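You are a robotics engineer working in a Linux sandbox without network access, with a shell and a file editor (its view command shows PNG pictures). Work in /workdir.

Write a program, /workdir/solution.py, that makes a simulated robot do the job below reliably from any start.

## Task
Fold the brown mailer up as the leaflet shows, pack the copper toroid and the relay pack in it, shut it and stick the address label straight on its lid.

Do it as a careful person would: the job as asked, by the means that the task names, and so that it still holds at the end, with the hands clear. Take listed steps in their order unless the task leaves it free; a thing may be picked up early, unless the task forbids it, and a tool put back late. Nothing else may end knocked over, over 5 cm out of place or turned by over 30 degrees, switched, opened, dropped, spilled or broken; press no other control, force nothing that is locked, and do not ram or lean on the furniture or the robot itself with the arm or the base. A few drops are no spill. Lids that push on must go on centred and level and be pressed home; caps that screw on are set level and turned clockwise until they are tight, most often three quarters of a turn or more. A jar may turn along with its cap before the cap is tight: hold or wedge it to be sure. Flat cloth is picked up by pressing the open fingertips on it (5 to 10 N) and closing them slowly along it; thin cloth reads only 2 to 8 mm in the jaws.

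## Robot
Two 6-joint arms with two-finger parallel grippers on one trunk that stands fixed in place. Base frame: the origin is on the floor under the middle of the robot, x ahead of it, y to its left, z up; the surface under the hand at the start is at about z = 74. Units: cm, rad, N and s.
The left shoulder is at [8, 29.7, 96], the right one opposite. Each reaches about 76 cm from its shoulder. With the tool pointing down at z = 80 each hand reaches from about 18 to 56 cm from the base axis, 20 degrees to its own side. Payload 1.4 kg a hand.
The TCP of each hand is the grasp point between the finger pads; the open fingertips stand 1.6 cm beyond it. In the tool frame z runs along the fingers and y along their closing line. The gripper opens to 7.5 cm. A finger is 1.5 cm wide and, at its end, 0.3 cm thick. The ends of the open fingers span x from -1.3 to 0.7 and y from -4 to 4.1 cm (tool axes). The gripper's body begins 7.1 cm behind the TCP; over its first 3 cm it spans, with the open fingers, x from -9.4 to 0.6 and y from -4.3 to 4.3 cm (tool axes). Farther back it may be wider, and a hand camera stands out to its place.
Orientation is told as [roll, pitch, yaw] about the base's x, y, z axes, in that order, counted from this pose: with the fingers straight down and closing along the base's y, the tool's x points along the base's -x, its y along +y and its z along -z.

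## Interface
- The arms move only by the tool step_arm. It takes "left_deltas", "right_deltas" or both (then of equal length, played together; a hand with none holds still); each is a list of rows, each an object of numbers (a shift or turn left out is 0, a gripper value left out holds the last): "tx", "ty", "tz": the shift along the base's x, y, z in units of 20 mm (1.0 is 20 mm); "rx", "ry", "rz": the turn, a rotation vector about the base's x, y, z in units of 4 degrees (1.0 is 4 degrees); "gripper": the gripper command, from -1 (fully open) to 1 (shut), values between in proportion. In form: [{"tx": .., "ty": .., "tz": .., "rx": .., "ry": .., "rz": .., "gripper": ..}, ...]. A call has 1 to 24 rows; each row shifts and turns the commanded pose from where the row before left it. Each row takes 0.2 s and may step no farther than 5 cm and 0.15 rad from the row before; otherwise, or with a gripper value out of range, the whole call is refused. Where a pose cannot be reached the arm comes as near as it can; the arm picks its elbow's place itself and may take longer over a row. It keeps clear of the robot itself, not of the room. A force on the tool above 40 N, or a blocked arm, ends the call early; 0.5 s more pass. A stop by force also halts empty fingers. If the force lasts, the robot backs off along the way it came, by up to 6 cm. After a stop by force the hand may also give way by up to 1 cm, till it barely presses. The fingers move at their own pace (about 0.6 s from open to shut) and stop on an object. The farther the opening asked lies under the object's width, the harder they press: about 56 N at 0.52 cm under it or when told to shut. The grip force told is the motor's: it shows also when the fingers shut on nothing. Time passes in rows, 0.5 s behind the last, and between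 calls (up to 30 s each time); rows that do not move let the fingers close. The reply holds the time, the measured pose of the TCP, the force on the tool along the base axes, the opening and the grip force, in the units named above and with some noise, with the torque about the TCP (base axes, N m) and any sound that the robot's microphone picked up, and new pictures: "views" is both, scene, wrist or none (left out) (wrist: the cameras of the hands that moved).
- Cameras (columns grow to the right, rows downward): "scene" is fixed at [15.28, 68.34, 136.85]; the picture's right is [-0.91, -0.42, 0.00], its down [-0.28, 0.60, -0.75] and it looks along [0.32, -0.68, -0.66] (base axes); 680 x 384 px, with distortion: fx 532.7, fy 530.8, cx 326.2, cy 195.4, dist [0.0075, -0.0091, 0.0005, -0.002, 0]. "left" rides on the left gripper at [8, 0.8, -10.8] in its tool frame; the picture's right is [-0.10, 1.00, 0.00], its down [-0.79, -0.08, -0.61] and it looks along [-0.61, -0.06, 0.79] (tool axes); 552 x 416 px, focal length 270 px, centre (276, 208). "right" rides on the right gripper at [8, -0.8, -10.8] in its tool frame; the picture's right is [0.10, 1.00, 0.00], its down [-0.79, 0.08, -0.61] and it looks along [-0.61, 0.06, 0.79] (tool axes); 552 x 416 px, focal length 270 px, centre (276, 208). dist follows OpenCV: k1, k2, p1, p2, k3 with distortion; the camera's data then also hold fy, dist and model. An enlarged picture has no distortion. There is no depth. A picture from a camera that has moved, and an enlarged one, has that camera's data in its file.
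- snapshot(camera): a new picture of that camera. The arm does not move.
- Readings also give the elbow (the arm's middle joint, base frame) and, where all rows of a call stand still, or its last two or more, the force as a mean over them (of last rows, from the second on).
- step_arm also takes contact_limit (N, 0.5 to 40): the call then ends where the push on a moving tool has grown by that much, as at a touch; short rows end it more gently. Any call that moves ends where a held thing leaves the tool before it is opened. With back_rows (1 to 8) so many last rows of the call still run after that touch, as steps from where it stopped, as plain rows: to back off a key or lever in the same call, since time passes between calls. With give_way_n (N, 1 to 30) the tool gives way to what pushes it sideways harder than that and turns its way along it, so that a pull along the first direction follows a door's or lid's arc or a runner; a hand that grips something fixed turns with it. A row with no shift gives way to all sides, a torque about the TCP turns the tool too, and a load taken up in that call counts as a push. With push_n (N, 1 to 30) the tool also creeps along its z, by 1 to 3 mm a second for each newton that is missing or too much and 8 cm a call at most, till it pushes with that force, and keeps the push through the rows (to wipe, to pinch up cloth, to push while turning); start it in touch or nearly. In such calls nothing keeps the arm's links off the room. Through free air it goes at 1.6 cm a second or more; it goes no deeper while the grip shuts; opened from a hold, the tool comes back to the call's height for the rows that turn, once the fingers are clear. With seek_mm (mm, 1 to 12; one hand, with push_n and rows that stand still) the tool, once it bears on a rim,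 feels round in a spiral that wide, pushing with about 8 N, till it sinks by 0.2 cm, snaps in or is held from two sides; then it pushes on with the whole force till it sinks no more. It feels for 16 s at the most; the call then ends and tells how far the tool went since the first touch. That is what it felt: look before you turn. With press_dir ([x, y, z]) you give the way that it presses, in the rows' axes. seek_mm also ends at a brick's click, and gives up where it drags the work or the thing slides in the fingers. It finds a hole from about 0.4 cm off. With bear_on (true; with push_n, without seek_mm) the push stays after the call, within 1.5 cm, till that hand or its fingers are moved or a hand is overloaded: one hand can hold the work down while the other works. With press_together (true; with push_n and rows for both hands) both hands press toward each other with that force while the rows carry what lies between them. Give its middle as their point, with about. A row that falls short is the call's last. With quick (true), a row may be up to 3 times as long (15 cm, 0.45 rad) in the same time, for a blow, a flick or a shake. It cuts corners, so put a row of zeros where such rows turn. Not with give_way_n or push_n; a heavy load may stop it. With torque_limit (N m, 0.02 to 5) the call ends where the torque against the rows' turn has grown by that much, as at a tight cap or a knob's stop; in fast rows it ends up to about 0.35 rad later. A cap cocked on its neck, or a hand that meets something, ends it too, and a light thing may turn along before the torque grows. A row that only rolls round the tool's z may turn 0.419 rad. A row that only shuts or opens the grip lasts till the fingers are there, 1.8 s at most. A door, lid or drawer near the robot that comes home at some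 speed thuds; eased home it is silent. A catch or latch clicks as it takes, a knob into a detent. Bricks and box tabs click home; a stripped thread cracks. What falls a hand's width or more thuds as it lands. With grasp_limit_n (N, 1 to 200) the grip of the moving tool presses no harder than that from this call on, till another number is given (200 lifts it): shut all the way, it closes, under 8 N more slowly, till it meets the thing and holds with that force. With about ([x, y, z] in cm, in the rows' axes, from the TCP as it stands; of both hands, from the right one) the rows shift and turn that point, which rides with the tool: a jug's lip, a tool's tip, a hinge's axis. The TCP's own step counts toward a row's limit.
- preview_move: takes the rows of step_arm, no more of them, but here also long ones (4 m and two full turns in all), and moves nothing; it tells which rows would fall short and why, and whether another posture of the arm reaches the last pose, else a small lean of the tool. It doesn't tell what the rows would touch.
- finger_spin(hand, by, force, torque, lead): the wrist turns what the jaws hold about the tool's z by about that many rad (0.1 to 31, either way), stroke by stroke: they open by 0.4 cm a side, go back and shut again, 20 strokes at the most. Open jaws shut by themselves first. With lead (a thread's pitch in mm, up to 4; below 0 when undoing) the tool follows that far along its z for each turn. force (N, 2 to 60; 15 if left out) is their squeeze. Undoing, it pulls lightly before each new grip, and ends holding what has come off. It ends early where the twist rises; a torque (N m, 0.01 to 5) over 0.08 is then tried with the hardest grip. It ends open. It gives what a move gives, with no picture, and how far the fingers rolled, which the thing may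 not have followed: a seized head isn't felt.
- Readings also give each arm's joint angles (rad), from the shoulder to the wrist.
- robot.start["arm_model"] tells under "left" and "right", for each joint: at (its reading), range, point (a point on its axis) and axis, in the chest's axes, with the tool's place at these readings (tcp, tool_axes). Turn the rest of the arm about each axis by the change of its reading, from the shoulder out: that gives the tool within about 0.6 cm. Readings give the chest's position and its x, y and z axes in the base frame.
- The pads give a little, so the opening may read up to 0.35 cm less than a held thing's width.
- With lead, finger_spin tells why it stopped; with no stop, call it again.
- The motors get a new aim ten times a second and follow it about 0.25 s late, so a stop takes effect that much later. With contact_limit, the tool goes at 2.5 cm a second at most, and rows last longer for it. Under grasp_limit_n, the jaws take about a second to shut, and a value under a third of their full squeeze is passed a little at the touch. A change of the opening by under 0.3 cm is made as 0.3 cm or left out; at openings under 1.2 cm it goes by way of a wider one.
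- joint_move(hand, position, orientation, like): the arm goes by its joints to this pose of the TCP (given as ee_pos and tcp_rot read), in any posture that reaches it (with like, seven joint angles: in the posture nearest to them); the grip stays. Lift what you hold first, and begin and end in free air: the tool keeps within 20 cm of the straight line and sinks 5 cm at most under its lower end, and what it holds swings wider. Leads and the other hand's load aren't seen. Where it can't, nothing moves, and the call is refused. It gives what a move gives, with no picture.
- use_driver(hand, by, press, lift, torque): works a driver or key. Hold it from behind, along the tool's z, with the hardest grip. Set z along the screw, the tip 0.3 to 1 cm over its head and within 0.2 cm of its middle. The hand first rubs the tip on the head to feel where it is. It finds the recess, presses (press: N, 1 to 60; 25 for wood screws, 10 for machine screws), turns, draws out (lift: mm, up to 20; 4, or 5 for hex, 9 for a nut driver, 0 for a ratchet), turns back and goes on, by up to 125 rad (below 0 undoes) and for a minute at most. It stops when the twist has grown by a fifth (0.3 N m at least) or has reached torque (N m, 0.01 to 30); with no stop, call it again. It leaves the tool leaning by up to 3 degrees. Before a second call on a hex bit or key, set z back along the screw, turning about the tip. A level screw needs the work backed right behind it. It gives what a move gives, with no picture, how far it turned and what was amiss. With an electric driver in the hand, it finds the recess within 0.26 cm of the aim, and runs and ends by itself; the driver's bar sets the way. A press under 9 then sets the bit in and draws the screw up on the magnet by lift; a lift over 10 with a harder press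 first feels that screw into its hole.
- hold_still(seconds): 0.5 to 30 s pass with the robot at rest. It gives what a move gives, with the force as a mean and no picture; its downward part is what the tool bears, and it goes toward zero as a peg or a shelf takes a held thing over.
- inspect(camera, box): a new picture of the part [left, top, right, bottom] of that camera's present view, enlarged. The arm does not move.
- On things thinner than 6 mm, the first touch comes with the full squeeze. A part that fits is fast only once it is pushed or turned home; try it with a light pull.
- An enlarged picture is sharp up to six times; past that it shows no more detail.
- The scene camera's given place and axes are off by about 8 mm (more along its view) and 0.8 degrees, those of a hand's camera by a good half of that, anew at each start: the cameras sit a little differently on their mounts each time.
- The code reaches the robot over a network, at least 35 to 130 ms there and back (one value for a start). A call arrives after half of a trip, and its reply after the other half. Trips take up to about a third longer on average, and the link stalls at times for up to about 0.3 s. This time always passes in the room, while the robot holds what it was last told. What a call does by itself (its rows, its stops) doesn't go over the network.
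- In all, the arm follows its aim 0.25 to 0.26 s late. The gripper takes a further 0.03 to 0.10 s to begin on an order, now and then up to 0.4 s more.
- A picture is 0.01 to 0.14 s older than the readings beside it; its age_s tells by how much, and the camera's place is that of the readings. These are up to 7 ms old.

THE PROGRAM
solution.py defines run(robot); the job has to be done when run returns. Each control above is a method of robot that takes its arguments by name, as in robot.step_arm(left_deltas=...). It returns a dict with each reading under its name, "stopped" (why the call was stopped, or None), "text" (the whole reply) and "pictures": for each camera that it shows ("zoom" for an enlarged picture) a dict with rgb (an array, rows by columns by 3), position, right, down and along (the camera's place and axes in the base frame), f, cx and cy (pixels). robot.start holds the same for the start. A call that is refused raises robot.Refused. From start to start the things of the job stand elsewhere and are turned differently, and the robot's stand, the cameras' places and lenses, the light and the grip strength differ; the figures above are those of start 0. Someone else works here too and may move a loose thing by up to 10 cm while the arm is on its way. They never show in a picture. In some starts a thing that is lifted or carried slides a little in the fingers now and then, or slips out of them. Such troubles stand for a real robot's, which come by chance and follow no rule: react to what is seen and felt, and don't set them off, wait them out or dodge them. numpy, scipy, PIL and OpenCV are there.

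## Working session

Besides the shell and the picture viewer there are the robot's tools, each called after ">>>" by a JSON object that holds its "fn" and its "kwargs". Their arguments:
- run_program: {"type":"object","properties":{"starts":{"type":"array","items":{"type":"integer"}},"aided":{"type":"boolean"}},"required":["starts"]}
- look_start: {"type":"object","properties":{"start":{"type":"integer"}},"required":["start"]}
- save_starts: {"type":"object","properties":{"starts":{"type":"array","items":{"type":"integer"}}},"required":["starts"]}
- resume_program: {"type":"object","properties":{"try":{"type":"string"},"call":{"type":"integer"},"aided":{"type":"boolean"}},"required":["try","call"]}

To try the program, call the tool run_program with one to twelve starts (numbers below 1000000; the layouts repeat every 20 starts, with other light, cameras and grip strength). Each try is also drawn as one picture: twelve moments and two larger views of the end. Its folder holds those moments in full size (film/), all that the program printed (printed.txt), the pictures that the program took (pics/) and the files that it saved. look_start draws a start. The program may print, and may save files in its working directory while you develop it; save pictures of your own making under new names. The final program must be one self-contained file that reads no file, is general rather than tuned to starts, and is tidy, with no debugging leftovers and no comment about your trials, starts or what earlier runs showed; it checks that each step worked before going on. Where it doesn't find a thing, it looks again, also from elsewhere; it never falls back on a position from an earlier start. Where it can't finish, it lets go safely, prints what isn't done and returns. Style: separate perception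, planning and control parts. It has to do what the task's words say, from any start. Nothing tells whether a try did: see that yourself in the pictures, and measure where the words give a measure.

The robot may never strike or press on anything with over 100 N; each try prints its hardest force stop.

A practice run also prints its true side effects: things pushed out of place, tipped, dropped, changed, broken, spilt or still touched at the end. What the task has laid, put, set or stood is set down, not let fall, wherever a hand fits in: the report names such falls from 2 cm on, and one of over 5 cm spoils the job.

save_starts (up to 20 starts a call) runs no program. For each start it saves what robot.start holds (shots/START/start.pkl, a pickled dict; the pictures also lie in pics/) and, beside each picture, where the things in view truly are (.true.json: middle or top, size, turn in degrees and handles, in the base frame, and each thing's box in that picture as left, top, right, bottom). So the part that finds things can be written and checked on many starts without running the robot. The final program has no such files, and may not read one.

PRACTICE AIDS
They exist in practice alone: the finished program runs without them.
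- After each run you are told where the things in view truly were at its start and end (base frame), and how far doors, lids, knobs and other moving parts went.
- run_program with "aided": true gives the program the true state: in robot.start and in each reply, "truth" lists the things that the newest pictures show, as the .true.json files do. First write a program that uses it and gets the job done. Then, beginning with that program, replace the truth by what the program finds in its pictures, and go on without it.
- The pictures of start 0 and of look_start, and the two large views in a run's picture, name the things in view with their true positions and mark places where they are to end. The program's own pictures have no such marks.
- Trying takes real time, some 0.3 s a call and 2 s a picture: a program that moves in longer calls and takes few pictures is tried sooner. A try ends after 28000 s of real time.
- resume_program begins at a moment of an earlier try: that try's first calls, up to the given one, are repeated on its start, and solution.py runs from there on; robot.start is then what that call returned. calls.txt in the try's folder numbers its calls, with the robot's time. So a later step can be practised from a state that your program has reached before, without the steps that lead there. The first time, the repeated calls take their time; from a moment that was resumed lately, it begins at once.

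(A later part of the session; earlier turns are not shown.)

```bash
cd /workdir && cat src/45_watching.py && sed -n 1,110p src/55_things.py
```

```text
# ---------------------------------------------------------------- control: looking

ITEMS = (RELAY, TOROID)


class Watcher:
    """Takes the cameras to where they are needed, and keeps track of where things are."""

    def __init__(self, rig):
        self.rig, self.belief, self.room, self.arms = rig, rig.belief, rig.room, rig.arms
        self.scene = Picture(rig.robot.start["pictures"]["scene"], "scene")
        self.places, self.label, self.locked = {}, None, set()

    @property
    def table(self):
        return self.room.things["table"]

    def note_item(self, item, frame):
        self.places[item], self.room.things[item.name] = frame, item.block(frame)

    def forget_item(self, item):
        self.places.pop(item, None)
        self.room.things.pop(item.name, None)

    def note_label(self, frame):
        self.label, self.room.things["feeder"] = frame, feeder_block(frame)

    def pictures(self, *hands):
        for hand in hands:
            self.belief.hand_moved(hand)
        return [self.rig.picture(hand) for hand in hands]

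    def close_up(self, source, points):
        """An enlarged picture of the part of a camera's view that holds these points, or None if they are outside it."""
        view = self.scene if source == "scene" else self.rig.wrap_picture(self.rig.robot.start["pictures"][source], source)
        self.belief.place_camera(view)
        pixels = view.project(points)
        half = view.size / 2 * np.clip((np.ptp(pixels, axis=0) / view.size).max(), 0.17, 1)
        middle = (pixels.min(0) + pixels.max(0)) / 2
        if np.any(np.abs(middle - view.size / 2) > view.size / 2):
            return None
        middle = np.clip(middle, half, view.size - half)
        return self.rig.picture(source, np.r_[middle - half, middle + half])

    def tour(self, shift):
        """Pictures of the whole table from both hands."""
        pictures = []
        for poses in survey_poses(shift):
            self.rig.travel(dict.fromkeys(HANDS, 0), **poses)
            pictures += self.pictures(*HANDS)
        return pictures

    def on_table(self, point):
        return self.table.edge < point[0] < 80 and abs(point[1]) < 55

    def find_mounts(self):
        """Learns where each camera sits on its hand from the fingertips, as two close-ups with different grounds show them."""
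        seen = {hand: [] for hand in HANDS}
        for poses in itertools.chain(survey_poses(4), survey_poses(0), [{hand: rest_pose(hand) for hand in HANDS}]):
            self.rig.travel(dict.fromkeys(seen, OPEN), **poses)
            for hand in list(seen):
                arm = self.arms[hand]
                if arm.opening <= OPEN - 0.1:
                    continue
                mount = find_fingertips(self.rig.picture(hand, [156, 115, 396, 245]), arm.mount)
                if mount is not None and any(gap(mount, other)[0] < 0.12 for other in seen[hand]):
                    arm.mount = mount
                    del seen[hand]
                elif mount is not None:
                    seen[hand].append(mount)
            if not seen:
                break

    def survey(self):
        """Finds the flat blank, the table's bounds, the items and the label."""
        for shift in (0, 4, 2, 6):
            self.belief.forget()
            self.room.things.clear()
            seen = self.tour(shift)
            pictures = [self.rig.picture("scene")] + seen
            if not fit_blank(self.belief, pictures):
                continue
            self.room.things["table"] = Table(seen, self.belief.box)
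            label, frames = find_label(seen, self.table.edge), [item.find(pictures, self.on_table) for item in ITEMS]
            if any(frame is None for frame in frames + [label]) or out_of_place(self.belief, seen, self.table):
                continue
            self.note_label(label)
            for item, frame in zip(ITEMS, frames):
                self.note_item(item, frame)
            self.table.clear(np.min([thing.distance(TABLE_GRID) for thing in self.room.without("table").things.values()], 0) < 3)
            return
        raise Trouble("the things of the job were not all found")

    def calibrate(self):
        """Learns the arms' errors from varied views of the flat blank."""
        middle = np.clip(self.belief.box[:3, 3], [34, -8, TABLE_Z], [42, 8, TABLE_Z])
        for hand in HANDS:
            for tool in calibration_poses(self.room, hand, middle):
                self.visit(hand, tool)
                self.look(hand)

    def look(self, *hands, hinges=()):
        """Refines the mailer's pose from where these hands are; the named hinges may stand at any angle."""
        pictures, before = self.pictures(*hands), self.belief.copy()
        reassess(self.belief, pictures, hinges, self.table)
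        if out_of_place(self.belief, pictures, self.table):
            self.belief.take_over(before)
            raise Trouble("the mailer is not where it was")

    def overview(self):
        """Pictures of the whole mailer: from both hands, and from the scene camera if it has it in view."""
        self.rig.travel(dict.fromkeys(HANDS, 0), **vantages(self.room, self.belief.box, self.belief.angles))
        points = apply(self.belief.box, mailer_points(self.belief.angles))
        scene = self.close_up("scene", np.vstack([points + 5 * way for way in (X, -X, Y, -Y, Z)]))
        return self.pictures(*HANDS) + ([] if scene is None else [scene])

    def observe(self, hinges=()):
        """Measures the mailer anew, when these of its hinges may have come to any angle."""
        free = [name for name in HINGES if name not in self.locked]
        self.belief.loosen([self.belief.hinge(name) for name in free], rad(1.5))
        self.belief.nudged(0.15, 0.7)
        pictures, before = self.overview(), self.belief.copy()
        reassess(self.belief, pictures, [name for name in free if name in hinges], self.table)
        flat = all(angle < rad(30) for angle in before.angles.values())
        for search in ([], free, free):
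            if not out_of_place(self.belief, pictures[:2], self.table):
                break
            self.belief.take_over(before)
            self.belief.nudged(1, 4)
            if flat and search and (frame := find_blank(pictures := self.tour(0))) is not None:
                self.belief.put(frame, 2, 6)
            relocate(self.belief, pictures[:2])
            pictures = self.overview()
            reassess(self.belief, pictures, [name for name in free if name in hinges or name in search], self.table)
        if out_of_place(self.belief, pictures[:2], self.table):
            raise Trouble("the mailer was not found again")
        for item, place in list(self.places.items()):
            frame = item.find(pictures, lambda point: np.linalg.norm(point - place[:3, 3]) < 13)
            if frame is not None and gap(frame, place)[0] > 2:
                self.note_item(item, frame)

    def sight_item(self, item, hand):
        """Whether a hand's camera shows an item near its noted place; notes the new one."""
        place = self.places[item][:3, 3]
        frame = item.find(self.pictures(hand), lambda point: np.linalg.norm(point - place) < 13)
        if frame is not None:
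            self.note_item(item, frame)
        return frame is not None

    def search_item(self, item):
        """Looks all over the table for an item."""
        self.forget_item(item)
        for shift in (0, 4):
            frame = item.find(self.tour(shift) + [self.rig.picture("scene")], self.on_table)
            if frame is not None:
                return self.note_item(item, frame)
        raise Trouble(f"the {item.name} was not found")

    def vantage(self, hand, frame, bearings, elevations, distances, room=None):
        """A pose from which a hand sees a frame's origin; the bearings count from its x."""
        card = apply(self.belief.box, mailer_points(self.belief.angles))
        return vantage(room or self.room, hand, frame[:3, 3], yaw_of(frame) + rad(np.array(bearings)), elevations, distances, card)

    def visit(self, hand, tool):
        self.rig.travel({hand: 0}, **{hand: tool, OTHER[hand]: rest_pose(OTHER[hand])})

    def over_lid(self, hand):
        bearings = 90 - SIDES[hand] * vec(90, 105, 75, 120, 140)
        return self.vantage(hand, self.belief.box @ LABEL_PLACE, bearings, (50, 42, 58), (26, 30))

    def beside_label(self, hand, steps):
        """A pose from which a hand sees the face of the label that the other holds over the lid, clear of that one's steps."""
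        bearings, room = 90 - SIDES[hand] * vec(72, 60, 84, 95, 105, 120, 140), self.room.beside(OTHER[hand], steps)
        return self.vantage(hand, self.belief.box @ LABEL_PLACE, bearings, (50, 42, 34), (27, 31, 35), room)

    def visit_any(self, vantage):
        """Takes the hand that has the more room for it to its vantage; returns that hand."""
        tools = {hand: vantage(hand) for hand in HANDS}
        hand = max(HANDS, key=lambda hand: min(1.4, self.room.leeway(hand, self.room.postures(hand, tools[hand], OPEN))))
        self.visit(hand, tools[hand])
        return hand

    def contents(self):
        """The items that are seen to lie in the open mailer."""
        bearings = lambda hand: SIDES[hand] * vec(20, 0, 40, 60, 90) - 90
        hand = self.visit_any(lambda hand: self.vantage(hand, self.belief.box, bearings(hand), (72, 66, 60), (30, 27)))
        picture, = self.pictures(hand)
        return [item for item in ITEMS if item.lies_in(picture, self.belief.box)]

    def label_on_lid(self):
        """The label's pose on the lid, or None if it is not seen there."""
        hand = self.visit_any(self.over_lid)
        self.look(hand)
        return self.sight_label(hand, self.belief.box @ LABEL_PLACE)

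    def sight_label(self, hand, frame, freedom=None, least=0.6):
        """The label's pose as a hand's camera shows it near a frame, or None if less than a share of its outline is seen."""
        picture = self.close_up(hand, apply(frame, 2 * LABEL_HALF * np.array([X, -X, Y, -Y])))
        found, share = (None, 0) if picture is None else fit_label(picture, frame, freedom)
        return found if share > least else None

    def label_on_feeder(self):
        """Whether a close look shows the label at its noted place; notes the new one."""
        self.visit("right", self.vantage("right", self.label, (-90, -65, -115, -40, -140, 0, 180), (55, 65, 45), (25, 29)))
        label = self.sight_label("right", self.label)
        if label is not None:
            self.note_label(label)
        return label is not None

    def find_label_again(self):
        """Measures the label on its feeder from nearby; if it is not there, looks all over the table."""
        for shift in (None, 0, 4):
            label = self.label if shift is None else find_label(self.tour(shift), self.table.edge)
            if label is not None:
                self.note_label(label)
                if self.label_on_feeder():
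                    return
        raise Trouble("the label was not found")
# ---------------------------------------------------------------- control: the items and the label


class Handling:
    """Moves the items, and brings the label from its feeder to the lid."""

    ITEM_GRIP = 20  # N

    def __init__(self, bench):
        self.bench, self.rig, self.watcher = bench, bench.rig, bench.watcher
        self.belief, self.room, self.arms = bench.belief, bench.room, bench.arms

    def reach_item(self, item, planner):
        """Brings a hand over an item, wherever it is by then; returns the plan for moving it."""
        for _ in range(4):
            planned = self.watcher.places[item]
            plan = planner(planned)
            if plan is None:
                raise Trouble(f"no room to move the {item.name}")
            self.rig.travel({plan.hand: plan.opening}, **{plan.hand: plan.approach, OTHER[plan.hand]: rest_pose(OTHER[plan.hand])})
            self.rig.settle(plan.hand, within=0.25, tries=2)
            if not self.watcher.sight_item(item, plan.hand):
                self.watcher.search_item(item)
                continue
            frame = min((self.watcher.places[item] @ level(0, 0, turn, 0) for turn in (0, math.pi)),
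                        key=lambda f: gap(f, planned)[1])
            if gap(frame, planned)[0] < 1.5 and gap(frame, planned)[1] < rad(12):
                plan.aim(frame)
                if self.room.body_leeway(plan.hand, self.room.commanded(plan.hand, [Step(plan.taking, plan.opening)])).min() > 0.4:
                    return plan
        raise Trouble(f"the {item.name} did not stay where it was seen")

    def drag(self, item, planner):
        """Draws an item over the table as a planner tells."""
        plan = self.reach_item(item, planner)
        self.rig.go(speed=1.2, **{plan.hand: raised(plan.taking, 1.5)})
        self.rig.settle(plan.hand, within=0.25, tries=2)
        self.rig.play({plan.hand: plan.stroke})
        self.watcher.note_item(item, plan.result)
        self.rig.go(**{plan.hand: pose(plan.shift) @ plan.approach})
        self.watcher.sight_item(item, plan.hand)

    def holds(self, plan):
        return self.arms[plan.hand].opening > min(plan.width, 4.2) - 1.2

    def transfer(self, item, planner, into_box):
        """Picks an item up and sets it down as a planner tells."""
        plan = self.reach_item(item, planner)
        hand = plan.hand
        self.rig.go(speed=1.6, **{hand: plan.taking @ pose(-2.8 * Z)})
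        self.rig.settle(hand, within=0.25, tries=2)
        self.rig.go(speed=0.8, **{hand: raised(plan.taking, 0.1)})
        if (self.arms[hand].tool - plan.taking)[2, 3] > 1.1:
            raise Trouble(f"a finger came down on the {item.name}")
        self.rig.settle(hand, within=0.15, tries=3)
        self.rig.grip(hand, 0, self.ITEM_GRIP)
        plan.taken(self.arms[hand].tool)
        self.bench.note("taken", hand)
        try:
            if abs(self.arms[hand].opening - plan.width) > 0.8:
                raise Trouble(f"the fingers missed the {item.name}")
            self.carry(plan, [raised(plan.taking, 1)] + plan.way)
            if into_box:
                self.aim_at_box(plan)
            self.carry(plan, [plan.above(plan.height)] * 2)
            self.rig.settle(hand, within=0.15, tries=2)
            self.carry(plan, [plan.above(z) for z in np.r_[np.arange(plan.height - 1.2, 1.5, -1.2), 1.2, 0.9]])
            self.rig.settle(hand, within=0.2, tries=2)
            self.carry(plan, [plan.above(z) for z in (0.5, 0.2, -0.1)])
        except Trouble:
            self.put_down(plan)
            self.watcher.forget_item(item)
            raise
        self.bench.note("set down", hand)
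        self.let_item_go(plan, plan.above(0))
        self.watcher.note_item(item, plan.result)

    def aim_at_box(self, plan):
        """From over the mailer, corrects where the item is to go; takes it back the way it came if the mailer is gone."""
        box = self.belief.box
        try:
            self.watcher.look(plan.hand)
        except Trouble:
            self.carry(plan, plan.way[::-1])
            raise
        plan.target = self.belief.box @ inv(box) @ plan.target

    def carry(self, plan, tools):
        self.rig.play({plan.hand: [Step(tool) for tool in tools]})
        if not self.holds(plan):
            raise Trouble(f"the {plan.item.name} slipped from the fingers")

    def put_down(self, plan):
        """Ends a transfer early: lowers what the hand still holds until it rests, and lets go."""
        tool = self.arms[plan.hand].goal
        if self.holds(plan):
            lowest = raised(tool, plan.taking[2, 3] - tool[2, 3])
            with contextlib.suppress(Trouble):
                self.rig.play({plan.hand: self.rig.line(tool, lowest, 1)}, contact_limit=12)
        self.let_item_go(plan, self.arms[plan.hand].goal)

    def let_item_go(self, plan, tool):
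        self.rig.grip(plan.hand, min(plan.width + plan.PLAY, OPEN))
        self.rig.withdraw({plan.hand: [Step(tool @ pose(-Z * back)) for back in np.r_[0.4, np.arange(1, plan.height + 2, 1.5)]]})

    def peel(self, plan):
        """Takes the label off its feeder."""
        hand = plan.hand
        self.rig.travel({hand: plan.opening}, **{hand: self.watcher.label @ plan.viewing})
        self.rig.settle(hand, within=0.2, tries=2)
```

```bash
cd /workdir && cat src/22_tracking.py && sed -n 1,75p src/37_places.py && cat an141.py | head -50
```

```text
# ---------------------------------------------------------------- perception: the mailer's edges


class Outline:
    """Points along the edges of the mailer's panels."""

    def __init__(self, spacing=0.4):
        points, outward, panel = [], [], []
        for index, (_, _, _, corners) in enumerate(PANELS.values()):
            for a, b in zip(corners, np.roll(corners, -1, 0)):
                count = max(1, int(np.linalg.norm(b - a) / spacing))
                points += [a + (b - a) * (i + 0.5) / count for i in range(count)]
                outward += [np.cross(unit(b - a), Z)] * count
                panel += [index] * count
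        self.points, self.outward, self.panel = np.array(points), np.array(outward), np.array(panel)
        self.carries = np.array([[name in family(hinge) for hinge in HINGES] for name in PANEL_NAMES])


OUTLINE = Outline()


class Model:
    """The mailer at a pose and a set of hinge angles."""

    def __init__(self, box, angles):
        local, self.box, self.tipped = panel_poses(angles), box, tips_up(angles)
        self.poses = np.array([box @ local[name] for name in PANEL_NAMES])
        own = self.poses[OUTLINE.panel]
        self.points = np.einsum("nij,nj->ni", own[:, :3, :3], OUTLINE.points) + own[:, :3, 3]
        self.outward, self.faces = np.einsum("nij,nj->ni", own[:, :3, :3], OUTLINE.outward), own[:, :3, 2]

    def first_hit(self, eye, rays):
        """For each ray, the depth at which it first meets a panel (inf for none), and that panel's normal."""
        nearest, normals = np.full(len(rays), np.inf), np.zeros_like(rays)
        for t, (_, _, _, corners) in zip(self.poses, PANELS.values()):
            start, way = (eye - t[:3, 3]) @ t[:3, :3], rays @ t[:3, :3]
            depth = (CARD / 2 - start[2]) / np.where(np.abs(way[:, 2]) < 1e-9, 1e-9, way[:, 2])
            spots = (start + depth[:, None] * way)[:, :2]
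            near = np.flatnonzero((depth > 0) & (depth < nearest)
                                  & np.all((spots > corners.min(0)[:2]) & (spots < corners.max(0)[:2]), 1))
            hit = near[inside_polygon(corners, spots[near])] if len(near) else near
            nearest[hit], normals[hit] = depth[hit], t[:3, 2]
        return nearest, normals

    def jacobian(self, belief, chosen, gradients):
        """Rows for residuals with these gradients at some outline points, over the mailer's part of the state."""
        points = self.points[chosen]
        rows = np.zeros((len(points), len(belief.mean)))
        rows[:, belief.part["box"]] = np.c_[gradients, np.cross(points - self.box[:3, 3], gradients)]
        for j, name in enumerate(HINGES):
            _, pivot, axis, _ = PANELS[name]
            t = self.poses[j + 1]
            lever = np.cross(points - apply(t, pivot), gradients) @ (t[:3, :3] @ axis)
            carried = OUTLINE.carries[OUTLINE.panel[chosen], j]
            rows[:, belief.hinge(name)] = lever * (carried - float(self.tipped and name == "back"))
        return rows


class Edges:
    """The outline points that a picture should show as an edge, with their pixels and outward normals there."""

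    def __init__(self, picture, model, among=slice(None)):
        self.picture, self.model, eye = picture, model, picture.pose[:3, 3]
        chosen = np.arange(len(model.points))[among]
        depth = apply(inv(picture.pose), model.points[chosen])[:, 2]
        pixels = picture.project(model.points[chosen])
        chosen, depth, pixels = (a[(depth > 3) & np.all((pixels > 3) & (pixels < picture.size - 4), 1)]
                                 for a in (chosen, depth, pixels))
        points, outward, faces = model.points[chosen], model.outward[chosen], model.faces[chosen]
        tangents = picture.project(points + 0.05 * np.cross(faces, outward)) - pixels
        normals = tangents[:, ::-1] * [1, -1] / (np.linalg.norm(tangents, axis=1, keepdims=True) + 1e-9)
        normals *= np.sign(np.sum(normals * (picture.project(points + 0.05 * outward) - pixels), 1))[:, None]
        scale = picture.f / depth
        probes = pixels + normals * scale[:, None] * vec(0, 0.1, 0.5)[:, None, None]
        hits, behind = model.first_hit(eye, picture.rays(probes.reshape(-1, 2)))
        hits, behind = hits.reshape(3, -1), behind.reshape(3, -1, 3)
        skyline = np.isinf(hits[1:]).all(0)
        stands_out = (hits[1] > depth + 1) | (np.abs(np.sum(behind[2] * faces, 1)) < 0.85)
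        keep = skyline | ((hits[0] > depth - 0.3) & (hits[2] > depth - 1) & np.isfinite(hits[2]) & stands_out)
        self.chosen, self.pixels, self.normals = chosen[keep], pixels[keep], normals[keep]
        self.scale, self.skyline = scale[keep], skyline[keep]

    def across(self, image, offsets, border=0.0):
        """An image's values at these offsets (pixels) along each normal."""
        if not len(self.chosen):
            return np.zeros((0, np.shape(offsets)[-1]))
        return sample(image.astype(np.float32), self.pixels[:, None] + self.normals[:, None] * offsets[..., None], border)

    def strengths(self, reach):
        """Offsets, and at each how clear an edge the picture has there (1 is barely clear), where it is not hidden."""
        picture, offsets = self.picture, np.arange(-reach - 2, reach + 2.1, 0.5)
        warmth, light = self.across(picture.warmth, offsets, np.nan), self.across(np.log(picture.colours.light), offsets, np.nan)
        hidden = self.across(picture.colours.hidden, offsets, 1.0) > 0
        cooler = np.nan_to_num(warmth[:, :-4] - warmth[:, 4:]) * (warmth[:, 4:] < 0.3) / 0.07
        shaded = np.nan_to_num(np.abs(light[:, :-4] - light[:, 4:])) * (np.minimum(warmth[:, :-4], warmth[:, 4:]) > 0.36) / 0.12
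        clear = ~(hidden[:, :-4] | hidden[:, 4:])
        return offsets[2:-2], np.where(self.skyline[:, None], cooler, np.minimum(shaded, 5)) * clear, clear[:, clear.shape[1] // 2]

    def matches(self, reach):
        """For the points with a clear edge within reach: their places in these arrays, and that edge's offset."""
        offsets, strengths, seen = self.strengths(reach)
        rows = np.arange(len(strengths))
        best = np.clip(np.argmax(strengths * np.exp(-0.5 * (offsets / reach) ** 2), 1), 2, len(offsets) - 3)
        near = np.maximum(np.stack([strengths[rows, best + k] for k in range(-2, 3)], 1), 0)
        good = np.flatnonzero((strengths[rows, best] > 1) & seen & (self.skyline | (reach <= 12)))
        return good, (offsets[best] + 0.5 * (near @ np.arange(-2, 3)) / (near.sum(1) + 1e-9))[good]

    def support(self):
        """Evidence for the edges being where they are drawn, less that of the table showing inside them."""
        offsets, strengths, seen = self.strengths(3)
        found = np.clip(strengths * np.exp(-0.5 * (offsets / 3) ** 2) / 1.5, 0, 1).max(1, initial=0)
        bare = self.across(self.picture.colours.pale, -0.3 * self.scale[:, None])[:, 0] * self.skyline
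        beyond = self.across(self.picture.colours.pale, 0.4 * self.scale[:, None])[:, 0]
        return np.sum((found - np.where(self.skyline & (beyond == 0), 0.1, 0.35) - bare) * seen)

    def contradictions(self, table):
        """How many probes beside the silhouette show table for card or card for table, and how many tell either."""
        colours, sides = self.picture.colours, self.scale[:, None] * [-0.6, 1.2]
        pale, brown = self.across(colours.pale, sides) > 0.5, self.across(colours.brown, sides) > 0.5
        within, beyond = (self.pixels + self.normals * side[:, None] for side in sides.T)
        on_card = lambda pixels: np.isfinite(self.model.first_hit(self.picture.pose[:3, 3], self.picture.rays(pixels))[0])
        telling = on_card(within) & ~on_card(beyond) & self.skyline & (pale | brown).all(1)
        telling &= table.shows_bare(self.picture.on_level(beyond, TABLE_Z)) & (self.picture.rays(self.pixels)[:, 2] < 0)
        telling &= pale[:, 1] | (self.across(colours.light, sides)[:, 1] > 0.45)
        return vec(np.sum(telling & (pale[:, 0] | brown[:, 1])), np.sum(telling))


def fit_mailer(belief, pictures, reaches=(20, 12, 8, 5, 3, 3)):
    """Updates the belief from these pictures; returns the number of edge points that agree."""
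    prior, precision = belief.mean.copy(), np.linalg.inv(belief.cov)
    for reach in reaches:
        model, rows, misses, trust = Model(belief.box, belief.angles), [], [], []
        for picture in pictures:
            camera, pivot = belief.place_camera(picture)
            edges = Edges(picture, model)
            good, offsets = edges.matches(reach)
            chosen = edges.chosen[good]
            gradients = picture.gradients(model.points[chosen], edges.normals[good])
            rows.append(model.jacobian(belief, chosen, gradients)
                        - np.c_[gradients, np.cross(model.points[chosen] - pivot, gradients)] @ camera)
            misses.append(offsets)
            trust.append(np.where(edges.skyline[good], 1, 0.15) * min(1.0, (14 / np.median(np.r_[edges.scale, 1])) ** 2))
        rows, misses, trust = np.vstack(rows), np.concatenate(misses), np.concatenate(trust)
        step, sigma = np.zeros_like(prior), max(reach / 4, 0.8)
        for width in (reach / 2, reach / 4, reach / 5, reach / 5):
            weights = trust / (1 + ((misses - rows @ step) / width) ** 2) / sigma ** 2
            information = precision + rows.T @ (rows * weights[:, None])
            step = np.linalg.solve(information, rows.T @ (weights * misses) + precision @ (prior - belief.mean))
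        belief.mean = belief.mean + step
    belief.cov = np.linalg.inv(information)
    for picture in pictures:
        belief.place_camera(picture)
    return int(np.sum(np.abs(misses - rows @ step) < 1))


def fit_blank(belief, pictures):
    """Whether these pictures show the flat blank; fits the belief to them, one after the other."""
    frame = find_blank(pictures)
    if frame is not None:
        belief.put(frame, 2.5, 10)
        for picture in pictures:
            for hand in HANDS:
                belief.hand_moved(hand)
            fit_mailer(belief, [picture], (40, 28, 18, 12, 8, 5, 3, 3))
        for picture in pictures:
            belief.place_camera(picture)
    return frame is not None


def search_hinge(belief, pictures, name, table):
    """Sets a hinge's angle to the one that these pictures bear out best, with a slight liking for the expected one."""
    expected, (_, pivot, axis, _) = belief.angles[name], PANELS[name]
    carried = OUTLINE.carries[OUTLINE.panel, HINGES.index(name)] | (name == "back")
    carried &= np.linalg.norm(np.cross(OUTLINE.points - pivot, axis), axis=1) > 0.4

    def score(angle):
        model = Model(belief.box, {**belief.angles, name: angle})
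        return sum(Edges(picture, model, carried).support() for picture in pictures) - 4 * min(1.0, abs(angle - expected) / rad(30))

    def against(angle):
        model = Model(belief.box, {**belief.angles, name: angle})
        return sum(Edges(picture, model).contradictions(table)[0] for picture in pictures)

    angles = rad(np.arange(-6, 116, 2 if len(family(name)) > 2 else 3))
    scores = np.array([score(angle) for angle in angles])
    peaks = sorted(np.flatnonzero(scores == maximum_filter1d(scores, 7)), key=lambda i: -scores[i])[:4]
    belief.expect(name, deg(angles[max(peaks, key=lambda i: scores[i] - 0.4 * against(angles[i]))]), 3)


def reassess(belief, pictures, hinges, table):
    """Fits the mailer to the pictures when these hinges may stand at any angle."""
    trial = belief.copy()
    if hinges:
        fit_mailer(trial, pictures)
    for name in hinges:
        search_hinge(trial, pictures, name, table)
        belief.expect(name, deg(trial.angles[name]), 3)
    fit_mailer(belief, pictures)


def relocate(belief, pictures, span=13.0):
    """Moves the mailer to where the pictures show card within its silhouette and table around it, if that is elsewhere."""
    box, model = belief.box, Model(belief.box, belief.angles)
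    shifts = np.arange(-span, span + 0.1, 1.0)
    frames = np.array([box @ level(x, y, yaw, 0) for yaw in rad(np.arange(-45, 46, 5)) for x in shifts for y in shifts] + [box])
    scores = np.zeros(len(frames))
    for picture in pictures:
        edges = Edges(picture, model)
        evidence = np.float32(picture.colours.brown * 1.0 - picture.colours.pale)
        pixels, normals, scale = (a[edges.skyline][::3] for a in (edges.pixels, edges.normals, edges.scale))
        for beyond in (-0.8, 0.8, 2.0) if len(pixels) else ():
            points = picture.pose[:3, 3] + picture.rays(pixels + normals * beyond * scale[:, None]) * (picture.f / scale)[:, None]
            moved = apply(inv(box), points) @ np.swapaxes(frames[:, :3, :3], 1, 2) + frames[:, None, :3, 3]
            scores += sample(evidence, picture.project(moved)).sum(1) * (1 if beyond < 0 else -0.5)
    best = frames[np.argmax(scores)]
    if scores[-1] < 0.8 * scores.max():
        belief.put(best, 1.0, 4)


def out_of_place(belief, pictures, table):
    """Whether these pictures contradict the mailer's believed silhouette."""
    model = Model(belief.box, belief.angles)
    against, telling = sum(Edges(picture, model).contradictions(table) for picture in pictures)
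    return against > 8 + 0.4 * telling
# ---------------------------------------------------------------- planning: where the mailer should lie

BEST_PLACE = level(37.5, 0, rad(-92))


def fitting(room, frame, ways, angles):
    """The first of these ways to work on the mailer for which there is room when it lies in this frame, or None."""
    return next((way for way in ways if way.fits(room, frame, angles)), None)


def mailer_room(room, frames, angles):
    """For each frame, how far the mailer stays from the things around it, from the robot, and from toppling off the table."""
    shape = mailer_points(angles)
    shape = shape[np.unique(np.rint(shape / 2.2), axis=0, return_index=True)[1]]
    shape = np.vstack([shape[::3], Model(np.eye(4), angles).points[::3]])
    gaps = []
    for part in np.array_split(np.asarray(frames), len(frames) // 1000 + 1):
        points = shape @ np.swapaxes(part[:, :3, :3], 1, 2) + part[:, None, :3, 3]
        limits = [thing.distance(points) for thing in room.things.values()] + [points[..., 0] - 10.5]
        limits.append(np.where(shape[:, 2] > 1.2, room.BEAM.distance(points), np.inf))
        gaps.append(np.minimum(np.min(limits, (0, 2)), part[:, 0, 3] + 3.5 * part[:, 0, 1] - room.things["table"].edge - 5))
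    return np.concatenate(gaps)


def awkwardness(frame, wanted):
    shift = np.abs(frame[:2, 3] - wanted[:2, 3])
    return shift @ [1, 0.12] + 0.3 * deg(abs(wrap(yaw_of(frame) - yaw_of(wanted))))


def best_frame(room, wanted, angles, suits, urgent=False):
    """The frame nearest to the wanted one in which the mailer has room and which suits the next job, also if it is
    missed a little; or None. An urgent search goes on to awkward frames."""
    frames = sorted((level(wanted[0, 3] + x, y, yaw_of(wanted) + rad(turn)) for x in np.arange(-9, 7.6, 1.5)
                     for y in wanted[1, 3] + np.arange(-21, 22, 3) for turn in (0, -4, 4, -9, 9, -16, 16, -25, 25, -35, 35)),
                    key=lambda frame: awkwardness(frame, wanted))
    front = 11.5 if angles["front"] < rad(55) else 6
    frames = [frame for frame, spare in zip(frames, mailer_room(room, frames, angles))
              if spare > 0.7 and min(apply(frame, vec(u, -front, 0))[0] for u in (-4, 4)) > room.things["table"].edge]
    fallback = None
    for frame in filter(suits, frames[:200]):
        if all(suits(frame @ level(0, 0.6 * way, rad(2 * way), 0)) for way in (-1, 1)):
            return frame
        fallback = frame if fallback is None else fallback
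    return next(filter(suits, frames[200:1200]), None) if urgent and fallback is None else fallback


def frames_between(start, goal):
    count = max(1, math.ceil(max(np.array(gap(start, goal)) / [1.2, rad(4)])))
    return [blend(start, goal, share) for share in np.linspace(0, 1, count + 1)]


def plan_slide(room, start, goal, angles):
    """Frames, closely spaced, through which the mailer can slide from one to another."""
    direct = frames_between(start, goal)
    spare = mailer_room(room, direct, angles)
    if spare.min() > min(spare[0], spare[-1], 1.5) - 0.25:
        return direct
    axes = np.arange(16, 54, 1.5), np.arange(-26, 27, 2.0), rad(np.arange(0, 360, 10))
    states = np.stack(np.meshgrid(*axes, indexing="ij"), -1)
    index = np.arange(states.size // 3).reshape(states.shape[:3])
    frames = np.array([level(*state) for state in states.reshape(-1, 3)])
    toll = 1 + 12 * np.maximum(0, 2 - mailer_room(room, frames, angles)) ** 2
    toll[np.r_[index[[0, -1]].ravel(), index[:, [0, -1]].ravel()]] = 1e6
    links = [(index.ravel(), np.roll(index, step, (0, 1, 2)).ravel(), np.linalg.norm(np.multiply(step, [1.5, 2, 2.6])))
             for step in itertools.product((-1, 0, 1), repeat=3) if any(step)]
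    first, second, costs = (np.concatenate(parts)
                            for parts in zip(*[(a, b, length * (toll[a] + toll[b])) for a, b, length in links]))
    nearest = lambda frame: np.argmin(np.linalg.norm(frames[:, :2] - frame[:2], axis=(1, 2)) + 1e-5 * toll
                                      + 20 * np.linalg.norm(frames[:, :2, 0] - frame[:2, 0], axis=1))
    before = dijkstra(csr_matrix((costs, (first, second))), indices=nearest(goal), return_predecessors=True)[1]
    nodes = [nearest(start)]
    while before[nodes[-1]] >= 0:
        nodes.append(before[nodes[-1]])
    corners = [start] + list(frames[nodes[1:-1]]) + [goal]
    spare, path, here = mailer_room(room, corners, angles), [start], 0
exec(open('an33.py').read())
st,R,B0,places=state('145_start200',173); table=R.things['table']
for n in (228,242):
    P,B,T=pics_of('runs/145_start200/k%03d_obs.pkl'%n)
    print(n,'prior',F(B.box),{k:int(deg(v)) for k,v in B.angles.items() if abs(v)>.03})
    trial=B.copy(); fit_mailer(trial,P); print(' trial',F(trial.box),{k:int(deg(v)) for k,v in trial.angles.items() if abs(v)>.03})
    for name,b in (('trial',trial),('prior',B)):
        for p in P: b.place_camera(p)
        out=[]
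        for a in (-6,0,6,10,14,16,18,20,22,26,30,40,56):
            m=Model(b.box,{**b.angles,'back':rad(a)})
            out.append('%d:%.0f/%d'%(a,sum(Edges(p,m).support() for p in P),sum(Edges(p,m).contradictions(table)[0] for p in P)))
        print(' ',name,' '.join(out))
    for a in (0,10,18,26):
        t=B.copy(); t.expect('back',a,3); t0=time.time(); k=fit_mailer(t,P); m=Model(t.box,t.angles)
        print('  fit from',a,k,'%.0f/%d'%(sum(Edges(p,m).support() for p in P),sum(Edges(p,m).contradictions(table)[0] for p in P)),F(t.box),{k:int(deg(v)) for k,v in t.angles.items() if abs(v)>.03},'%.1fs'%(time.time()-t0))
```

```bash
cd /workdir && sed -n 1,215p src/38_things.py && cat exp/live.py exp/p2.py sub.py
```

```text
# ---------------------------------------------------------------- planning: moving the items and the label


def glide(room, hand, start, end):
    """Tool poses up to the last of two, with the fingertips on a straight line."""
    turns, shift = np.diff(room.postures(hand, [start, end]).q, axis=0), apply(end, FINGERTIP) - apply(start, FINGERTIP)
    count = math.ceil(max(np.linalg.norm(shift) / 1.8, np.abs(turns).max() / 0.08, 1))
    return [on_line(room, hand, start, end, share) for share in np.arange(1, count) / count] + [end]


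class Transfer:
    """Takes an item by its sides and sets it down elsewhere. In its frames x points to the camera's side."""

    LOW, HIGH = 2.6, 7.8  # heights at which it passes over the other item, and over the mailer's walls
    PLAY = 0.6  # by which the fingers open to let go
    opening = OPEN

    def __init__(self, hand, item, frame, turn, lean):
        self.hand, self.item, self.turn = hand, item, level(0, 0, rad(turn), 0)
        self.width = 2 * item.half[int(turn % 180 == 0)]
        axes = aimed(Z + X * math.tan(rad(lean)), X)
        centred = placed(axes, np.zeros(3), (-0.15, 0, TIP - 0.6))
        self.grip = raised(centred, 0.2 - apply(centred, tip_corner(axes, -Z))[2])
        self.aim(frame)

    def aim(self, frame):
        self.taking = frame @ self.turn @ self.grip
        self.approach = self.taking @ pose(-7.5 * Z)

    def taken(self, tool):
        """Allows for where along the item the fingers have really shut."""
        along = self.grip[:3, :3] @ inv(self.taking)[:3, :3] @ (tool - self.taking)[:3, 3] * X
        self.grip = pose(along) @ self.grip

    def can_take(self, room, card):
        return room.allows(self.hand, [Step(blend(self.approach, self.taking, share), OPEN) for share in (0, 0.5, 1)], card)

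    def above(self, height):
        return self.target @ pose(height * Z) @ self.grip

    def can_bring(self, room, card, target, stations=()):
        """Whether it can be set down in a frame, by way of some stations, at the last of which it is raised; plans the way."""
        self.target, self.height = target, self.HIGH if stations else self.LOW
        stroke = [Step(self.above(0) @ pose(-Z * back), self.width + self.PLAY) for back in (0, self.height + 1)]
        if not room.allows(self.hand, stroke, card):
            return False
        over = [pose(station - target[:3, 3]) @ self.above(0) for station in stations]
        corners = [raised(tool, self.LOW) for tool in [self.taking] + over] + [raised(tool, self.height) for tool in over[-1:]]
        corners.append(self.above(self.height))
        self.way = corners[:1] + [tool for a, b in zip(corners, corners[1:]) for tool in glide(room, self.hand, a, b)]
        hull = np.vstack([apply(tool @ inv(self.turn @ self.grip), self.item.hull) for tool in self.way])
        if min(thing.distance(hull).min() for thing in room.things.values()) < 0.4:
            return False
        centres, radii = (postures := room.postures(self.hand, self.way, self.width)).centres, postures.radii
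        if len(card) and min(cKDTree(card).query(hull)[0].min() + 0.7, (cKDTree(card).query(centres)[0] - radii).min()) < 1.6:
            return False
        return room.allows(self.hand, [Step(tool, self.width) for tool in self.way + [self.above(self.height / 2)]], card)

    @property
    def result(self):
        """The item's pose afterwards."""
        frame = self.target @ inv(self.turn)
        return level(*frame[:2, 3], 0 if self.item.round else yaw_of(frame))


class Drag:
    """Draws an item over the table under the shut fingertips, which trail the wrist."""

    PRESS, opening = 8.0, 0.0

    def __init__(self, hand, item, frame, shift, lean, turn):
        self.hand, self.item, self.shift = hand, item, shift
        self.axes = aimed(Z + unit(shift) * math.tan(rad(lean)), rot(Z * rad(turn)) @ unit(shift))
        self.aim(frame)

    def aim(self, frame):
        press = Press(self.axes, frame[:3, 3] + unit(self.shift) + 2 * self.item.half * Z, self.PRESS)
        self.taking, self.approach = press.tool, raised(press.tool @ pose(-4 * Z), 3)
        force = press.force + 0.3 * self.PRESS * unit(self.shift)
        self.stroke = press.taking() + [Step(pose(share * self.shift) @ press.tool, force=force) for share in np.linspace(0, 1, 14)]
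        self.stroke += [step.within(pose(self.shift)) for step in press.leaving()]
        self.result = pose(self.shift) @ frame


def plan_drag(room, item, frame, card):
    """A drag of an item that lies too near the robot or too far from it into easy reach, or None."""
    room, card_points = room.without(item.name), cKDTree(card)
    reach = lambda point: min(math.dist(point[:2], arm.points[0][:2]) for arm in room.kinematics.values())
    easy = lambda point, more: point[0] > 28 + more and reach(point) < 56 - more
    spare = lambda hull: min([card_points.query(hull)[0].min() - 0.5]
                             + [thing.distance(hull).min() for thing in room.things.values()])
    if easy(frame[:3, 3], 0):
        return None
    hull = apply(frame, item.hull)
    for length, bearing in itertools.product((7, 10, 13, 16, 20, 24), range(0, 360, 15)):
        shift = length * heading(rad(bearing))
        spares = (spare(hull + share * shift) - share for share in np.linspace(0, 1, 9))
        if easy(frame[:3, 3] + shift, 2) and min(spares) > min(spare(hull), 0.5) - 0.2:
            for hand, lean, turn in itertools.product(HANDS, (12, 30, 42, 52, 60), (0, 90, -90, 180)):
                drag = Drag(hand, item, frame, shift, lean, turn)
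                if room.allows(hand, [Step(drag.approach)] + drag.stroke[::2], card):
                    return drag
    return None


def takings(room, item, frame, card, leans, turns=()):
    """The ways to take an item that there is room for, the preferred ones first."""
    for hand in HANDS:
        toward = room.kinematics[hand].points[0] - frame[:3, 3]
        facing = lambda turn: abs(wrap(yaw_of(frame) + rad(turn) - math.atan2(toward[1], toward[0])))
        for group in ([range(0, 360, 30)] if item.round else [(0, 180), turns]):
            for lean in leans:
                ways = (Transfer(hand, item, frame, turn, lean) for turn in sorted(group, key=facing)[:5])
                yield from (way for way in ways if way.can_take(room, card))


PACKED_AT = {RELAY: -2.8, TOROID: 3.8}


def plan_packing(room, item, frame, box, angles):
    """A transfer of an item into the open mailer, or None. The hand leans away from the lid; lid and walls may give a little."""
    card = standing_card(box, [{**angles, "front": rad(83), "back": rad(85), "lid": min(angles["lid"], 0) - rad(3)}])
    room, lean = room.without(item.name), rad(12)
    for way in takings(room, item, frame, card, (14, 24, 33)):
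        side = SIDES[way.hand]
        target = box @ pose((PACKED_AT[item], 1.0, CARD + way.width / 2 * math.sin(lean)),
                            rot(X * lean) @ rot(Z * math.pi * (side < 0)))
        for stations in ([(17.5, -1.5)], [(23, 2), (17.5, -1.5)]):
            if way.can_bring(room, card, target, [apply(box, vec(u * side, v, CARD)) for u, v in stations]):
                return way
    return None


def parking_spots(room, near, kept_clear):
    """Free spots on the left of the table that lie apart from some points, the better ones first."""
    spots = np.array([(x, y, TABLE_Z) for x in np.arange(max(room.things["table"].edge + 6, 26), 53, 3)
                      for y in np.arange(24, 47, 2.75)])
    spots = spots[np.min([thing.distance(spots) for thing in room.things.values()], 0) > 6.5]
    apart = cKDTree(kept_clear).query(spots)[0]
    off_centre = np.linalg.norm(spots[:, :2] - [36, 36], axis=1)
    cost = -3 * np.minimum(apart, 12) + 0.1 * np.linalg.norm(spots - near, axis=1) + 0.3 * off_centre
    return spots[np.argsort(cost)]


def plan_parking(room, item, frame, layout, card):
    """A transfer of an item to a spot that is out of the way and from which it can be packed, or None."""
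    room = room.without(item.name)
    spots = parking_spots(room, frame[:3, 3], layout.covered)[:12]
    for way in itertools.islice(takings(room, item, frame, card, (8, 20, 32, 42, 52), (90, 270)), 12):
        for spot in spots:
            for bearing in (180, 150, 210, 120, 240) if way.width < 5 else (110, 250, 90, 270):
                if way.can_bring(room, card, level(*spot[:2], rad(bearing))) and layout.can_surely_pack(room, item, way.result):
                    return way
    return None


class Layout:
    """The best frame for folding the flat blank, and the points that it covers there and on its way."""

    def __init__(self, room, box):
        room, flat = room.without(RELAY.name, TOROID.name), dict.fromkeys(HINGES, 0.0)
        walled = {**flat, **{name: rad(88) for name in HINGES if name in ("front", "back") or name.endswith("ear")}}
        self.rolled = {**walled, **{name: rad(90) for side in SIDES for name in family(side + " outer")}}
        rolling = lambda frame, side: fitting(room, frame, roll_pushes(side, walled), walled)
        homes = (best_frame(room, BEST_PLACE, walled, lambda frame: test(rolling(frame, side) for side in SIDES))
                 for test in (all, any))
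        self.home = next((home for home in homes if home is not None), BEST_PLACE)
        first = best_frame(room, self.home, flat, lambda frame: fitting(room, frame, front_wall_raisings(HANDS, flat), flat))
        path = plan_slide(room, box, self.home if first is None else first, flat)
        self.worked, passed = (np.vstack([apply(frame, BLANK[::3]) for frame in frames])
                               for frames in ([self.home, path[-1]], path))
        self.covered, self.verdicts = np.vstack([self.worked, passed]), {}

    def can_pack(self, room, item, place):
        return plan_packing(room, item, place, self.home, self.rolled) is not None

    def can_surely_pack(self, room, item, place):
        """Whether an item can be packed from a place, also if it comes to lie a little off."""
        key = item.name, *np.round(place[:2].ravel(), 1)
        if key not in self.verdicts:
            misses = [pose(vec(0, 0.8 * way, 0)) @ place @ level(0, 0, rad(turn), 0)
                      for way, turn in ((0, 0), (1, 6), (1, -6), (-1, 0))]
            self.verdicts[key] = all(self.can_pack(room, item, missed) for missed in misses)
        return self.verdicts[key]

    def suits(self, room, item, place):
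        """Whether an item lies clear of the work and can be packed from there."""
        apart = lambda points: np.linalg.norm(points - place[:3, 3], axis=1).min()
        return apart(self.worked) > 8 and apart(self.covered) > 5.5 and self.can_pack(room, item, place)


LABEL_PLACE = pose((1.2, 0.15, HEIGHT + CARD))  # on the shut lid
FLAP = 1.73  # the width of the label's free strip


def flap_bent(angle):
    return turn_about((FLAP - LABEL_HALF[1]) * Y, -angle * X)


class Peel:
    """Pinches the label's free edge, in the middle or at the corner that is farther from the hand's camera, and twists it
    off its backing. Poses are in the label's frame."""

    hand, TEST_LIFT = "right", 1.3

    def __init__(self, camera, slant, pitch, by_corner):
        self.camera, self.pitch, self.along, self.twists = camera, rad(pitch), -2.6 * camera * by_corner, []
        bite = np.interp(pitch, [35, 65], [0.95, 1.3])
        self.flat = placed(rot(Z * rad(slant)) @ aimed(-Y, camera * X), vec(self.along, bite - LABEL_HALF[1], 0), FINGERTIP)
        self.grip, self.opening = self.closing(0), 2 * FLAP * math.sin(self.pitch) + 1.2
        self.astride = self.closing(self.pitch * 0.9)
        self.approach = self.astride @ pose(-3.2 * Z)
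        self.viewing = raised(self.astride @ pose(-6.3 * Z), 1.2)
        self.lifting = [pose((0, -back, up)) @ self.grip for back, up in ((0.2, 2.5), (0.6, 4), (1, 5.5), (1.5, 7))]

import pickle,time,os,traceback
np.set_printoptions(precision=2,suppress=True,linewidth=200)
AL=lambda n:n.replace(' wall top',' top').replace(' lid wing',' wing').replace(' wall','').replace(' flap','')
AB=lambda n:''.join(w[0] for w in n.replace('wing','g').split()) if ' ' in n else n
FR=lambda f:None if f is None else np.r_[f[:2,3],deg(yaw_of(f))].round(1)
T0=time.time()
import builtins
def print(*a,**k):
    with open("out.txt","a") as f: builtins.print(*a,file=f)
class Spy:
    def __init__(s,robot,n=0): s.r=robot; s.n=n; s.start=robot.start; s.Refused=robot.Refused; s.truth={}; s.fresh={}; s.t=0; s.eat(robot.start)
    def eat(s,r):
        s.fresh.update({t['name'].replace('brown mailer ',''):t for t in (r.get('truth') or [])}); s.truth.update(s.fresh); s.t=r.get('time',s.t)
    def __getattr__(s,name):
        def f(**k):
            s.n+=1; r=getattr(s.r,name)(**k)
            if name not in('snapshot','inspect'): s.fresh={}
            s.eat(r)
            if 'left_ee_pos' in r and name!='snapshot':
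                open('log.txt','a').write('%d %.1f %s '%(s.n,r['time'],''.join(h[0]+str(len(k[h+'_deltas'])) for h in HANDS if h+'_deltas' in k) or name)+' | '.join('%s w%.2f f%s'%(r[h+'_ee_pos'],r[h+'_grip_width'],r[h+'_wrist_force']) for h in HANDS)+'\n')
            for l in r['text'].split('\n'):
                if name not in('inspect','snapshot') and l.strip() and not l.startswith(('time','left_','right_','chest','truth','picture','stops so far','left joints','right joints')): print('   [%d] %s'%(s.n,l[:110]))
            return r
        return f
def overlay(belief,p,name,polys=()):
    im=cv2.cvtColor(p.rgb,cv2.COLOR_RGB2BGR).copy(); poses=Model(belief.box,belief.angles).poses
    for c in [apply(t,c[3]) for t,c in zip(poses,PANELS.values())]+list(polys):
        cv2.polylines(im,[np.clip(p.project(c)*16,-1e5,1e5).astype('i4')],True,(0,255,0),1,cv2.LINE_AA,4)
    cv2.imwrite(name+'.jpg',im)
def compare(w,tag):
    fr=w.rig.robot.fresh; T={AL(n):t['now'] for n,t in fr.items() if 'now' in t}; m=fr.get('brown mailer'); A=w.belief.angles; b=FR(w.belief.box)
    s='  %s[%d] box %s'%(tag,w.rig.robot.n,b)
    if m: s+=' err %s%s'%(np.r_[b[:2]-m['centre'][:2],(b[2]-m['yaw']+180)%360-180].round(1),' TILT %s'%m['tilt'] if m['tilt'] else '')
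    if T: s+=' '+' '.join('%s=%d/%d%s'%(AB(n),T[n],deg(A[n]),'!!'*int(abs(T[n]-deg(A[n]))>5)) for n in HINGES if n in T and (abs(T[n]-deg(A[n]))>2.5 or (tag=='obs' and abs(T[n])>3 and n not in w.locked)))
    else: s+=' '+' '.join('%s=%d'%(AB(n),deg(A[n])) for n in HINGES if tag=='obs' and abs(A[n])>.05 and n not in w.locked)
    print(s,flush=True)
def keep(w,pics,before,tag,**more):
    n=w.rig.robot.n
    pickle.dump(dict(pics=[{k:v for k,v in p.__dict__.items() if k not in('smooth','warmth','colours')} for p in pics],mean=before.mean,cov=before.cov,truth=dict(w.rig.robot.fresh),**more),open('k%03d_%s.pkl'%(n,tag),'wb'))
    for p in pics: overlay(w.belief,p,'s%03d_%s_%s'%(n,tag,p.source))
def hook(cls,name):
    def deco(f):
        old=getattr(cls,name); setattr(cls,name,lambda s,*a,**k:f(old,s,*a,**k))
    return deco
PICS=[]; PEEK=set()
@hook(Rig,'picture')
def _(old,s,*a):
    p=old(s,*a); PICS.append(p); return p
@hook(Watcher,'look')
def _(old,s,*hands,**k):
    PICS.clear(); b=s.belief.copy()
    try: old(s,*hands,**k)
    finally: compare(s,'look'); keep(s,PICS,b,'look')
@hook(Watcher,'observe')
def _(old,s,hinges=()):
    PICS.clear(); b=s.belief.copy(); old(s,hinges); compare(s,'obs'); keep(s,PICS,b,'obs',hinges=hinges,locked=set(s.locked))
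@hook(Watcher,'survey')
def _(old,s):
    PICS.clear()
    try: old(s)
    finally: keep(s,PICS,s.belief,'survey')
    compare(s,'survey'); print('   edge',s.table.edge,'side',s.table.side,'label',FR(s.label),[(i.name,FR(f)) for i,f in s.places.items()])
@hook(Watcher,'sight_item')
def _(old,s,item,hand):
    PICS.clear(); r=old(s,item,hand); t=s.rig.robot.fresh.get(item.name,{}); print('  item',item.name,r,FR(s.places[item]),t.get('centre'),t.get('yaw')); keep(s,PICS,s.belief,'item'); return r
@hook(Watcher,'contents')
def _(old,s):
    PICS.clear(); r=old(s); fr=s.rig.robot.fresh; print('  contents',[i.name for i in r],[(apply(inv(s.belief.box),fr[i.name]['centre']),fr[i.name]['tilt']) for i in ITEMS if i.name in fr]); keep(s,PICS,s.belief,'contents'); return r
@hook(Watcher,'sight_label')
def _(old,s,hand,frame,*a,**k):
    PICS.clear(); r=old(s,hand,frame,*a,**k); t=s.rig.robot.fresh.get('address label',{})
    print('  label',hand,None if r is None else np.r_[r[:3,3],deg(yaw_of(r))],t.get('centre'),t.get('yaw'),t.get('tilt')); keep(s,PICS,s.belief,'label',frame=frame)
    for p in PICS: overlay(s.belief,p,'s%03d_label_%s'%(s.rig.robot.n,p.source),[apply(frame if r is None else r,LABEL_HALF*np.array([[1,1,0],[1,-1,0],[-1,-1,0],[-1,1,0]]))])
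    return r
def snap(w,tag):
    p=w.close_up('scene',apply(w.belief.box,np.array([(u,v,z) for u in(-16,16) for v in(-9,12) for z in(0,12)])))
    if p is not None: cv2.imwrite('s%03d_%s.jpg'%(w.rig.robot.n,tag.replace(' ','_')),p.rgb[...,::-1])
    return ' '.join('%s=%d'%(AB(AL(n)),t['now']) for n,t in w.rig.robot.fresh.items() if 'now' in t and abs(t['now'])>3 and AL(n) not in w.locked)
BOTH=set()
def note(s,tag,hand,**v):
    if tag in BOTH:
        PICS.clear(); ps=[s.rig.picture(h) for h in HANDS]; keep(s.watcher,ps,s.belief,tag,hand=hand)
    a=s.arms[hand]; B=inv(s.belief.box); r=s.rig.reply
    print('     %s[%d] %s tip %s w %.2f f %s'%(tag,s.rig.robot.n,hand[0],apply(B@a.tool,FINGERTIP).round(1),a.opening,r[hand+'_wrist_force']),' '.join('%s %s'%(k,np.round(x,1)) for k,x in v.items() if k!='label'),snap(s.watcher,tag) if tag in PEEK else '',flush=True)
Bench.note=note
@hook(Bench,'back_off')
def _(old,s):
    print('     trouble:',snap(s.watcher,'trouble'),[l.name for l in traceback.extract_tb(__import__('sys').exc_info()[2])][1:]); old(s)
@hook(Job,'move')
def _(old,s,goal):
    print('  move',FR(s.belief.box),'->',FR(goal)); old(s,goal)
def save(job,name):
    rig,w=job.rig,job.watcher
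    pickle.dump(dict(n=rig.robot.n,start={k:v for k,v in rig.robot.start.items()},mean=job.belief.mean,cov=job.belief.cov,reply={k:v for k,v in rig.reply.items() if k!='pictures'},
      arms={h:{k:v for k,v in a.__dict__.items() if k not in('belief','kinematics')} for h,a in rig.arms.items()},table=w.table.__dict__,places={i.name:f for i,f in w.places.items()},label=w.label,locked=w.locked,
      job={k:v for k,v in job.__dict__.items() if k not in('rig','belief','room','watcher','bench','handling','peel','laying','layout')},layout=job.layout and job.layout.__dict__),open(name,'wb'))
def restore(robot,path):
    st=pickle.load(open(path,'rb')); spy=Spy(robot,st['n']); spy.start=st['start']; job=Job(spy); w=job.watcher
    job.belief.mean,job.belief.cov=st['mean'],st['cov']; job.rig.reply=st['reply']; job.__dict__.update(st['job'])
    if st.get('layout'): job.layout=Layout.__new__(Layout); job.layout.verdicts={}; job.layout.__dict__.update(st['layout'])
    for h,a in job.rig.arms.items(): a.__dict__.update(st['arms'][h])
    tb=Table.__new__(Table); tb.__dict__.update(st['table']); tb.__dict__.setdefault('side',min(-58,st['label'][1,3]-24)); job.room.things['table']=tb; w.note_label(st['label']); w.locked=st['locked']
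    for i in ITEMS:
        if i.name in st['places']: w.note_item(i,st['places'][i.name])
    return job
CMD={h:[] for h in HANDS}
@hook(Arm,'row')
def _(old,s,*a,**k):
    r=old(s,*a,**k); CMD[s.hand].append((s.command,s.width)); return r
@hook(Rig,'send')
def _(old,s,rows,**k):
    try: return old(s,rows,**k)
    finally:
        for h,c in CMD.items():
            if c:
                P=s.room.postures(h,[x[0] for x in c],[x[1] for x in c]); lee=(s.room.BEAM.distance(P.centres)-P.radii).min(-1)
                if lee.min()<1.5 or 'out of reach' in s.reply['text']:
                    pickle.dump((s.robot.n,h,c[:],lee,[l for l in s.reply['text'].split('\n') if 'out of reach' in l]),open('beam.pkl','ab'))
            c.clear()
STOP=[]; CAP=[3000]
@hook(Job,'next_task')
def _(old,s):
    t=old(s); save(s,'cp%03d.pkl'%s.rig.robot.n); print('TASK',t and t[0],'call',s.rig.robot.n,'t %.0f'%s.rig.robot.t,'real %.0f cpu %.0f'%(time.time()-T0,time.process_time()),flush=True)
    return None if t and (t[0] in STOP or time.time()-T0>CAP[0]) else t
real_run=run
FROM=[None]
def run(robot):
    try:
        if robot.start['time']>1: resume(robot,*FROM)
        else: real_run(Spy(robot))
    except Exception: print('CRASH',traceback.format_exc()[-1500:])
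def resume(robot,tr,n,retry=True):
    job=restore(robot,'/workdir/runs/%s/cp%03d.pkl'%(tr,n))
    try: job.work(); print('DONE')
    except Trouble as t: print('Not done:',t); job.bench.back_off()
    job.rig.travel(**{h:rest_pose(h) for h in HANDS})
PEEK|={'pressed','left','rolled','pinched','curled','tilted','under','handed','led','wedged'}
Job.MOST_TRIES=5
CAP[0]=2500
def sub(f,a,b,n=1):
    s=open(f).read(); assert a in s,(f,a); open(f,'w').write(s.replace(a,b) if n==0 else s.replace(a,b,n))
def between(f,a,b,new):
    s=open(f).read(); i=s.index(a); j=s.index(b,i) if b else len(s); open(f,'w').write(s[:i]+new+s[j:])
```

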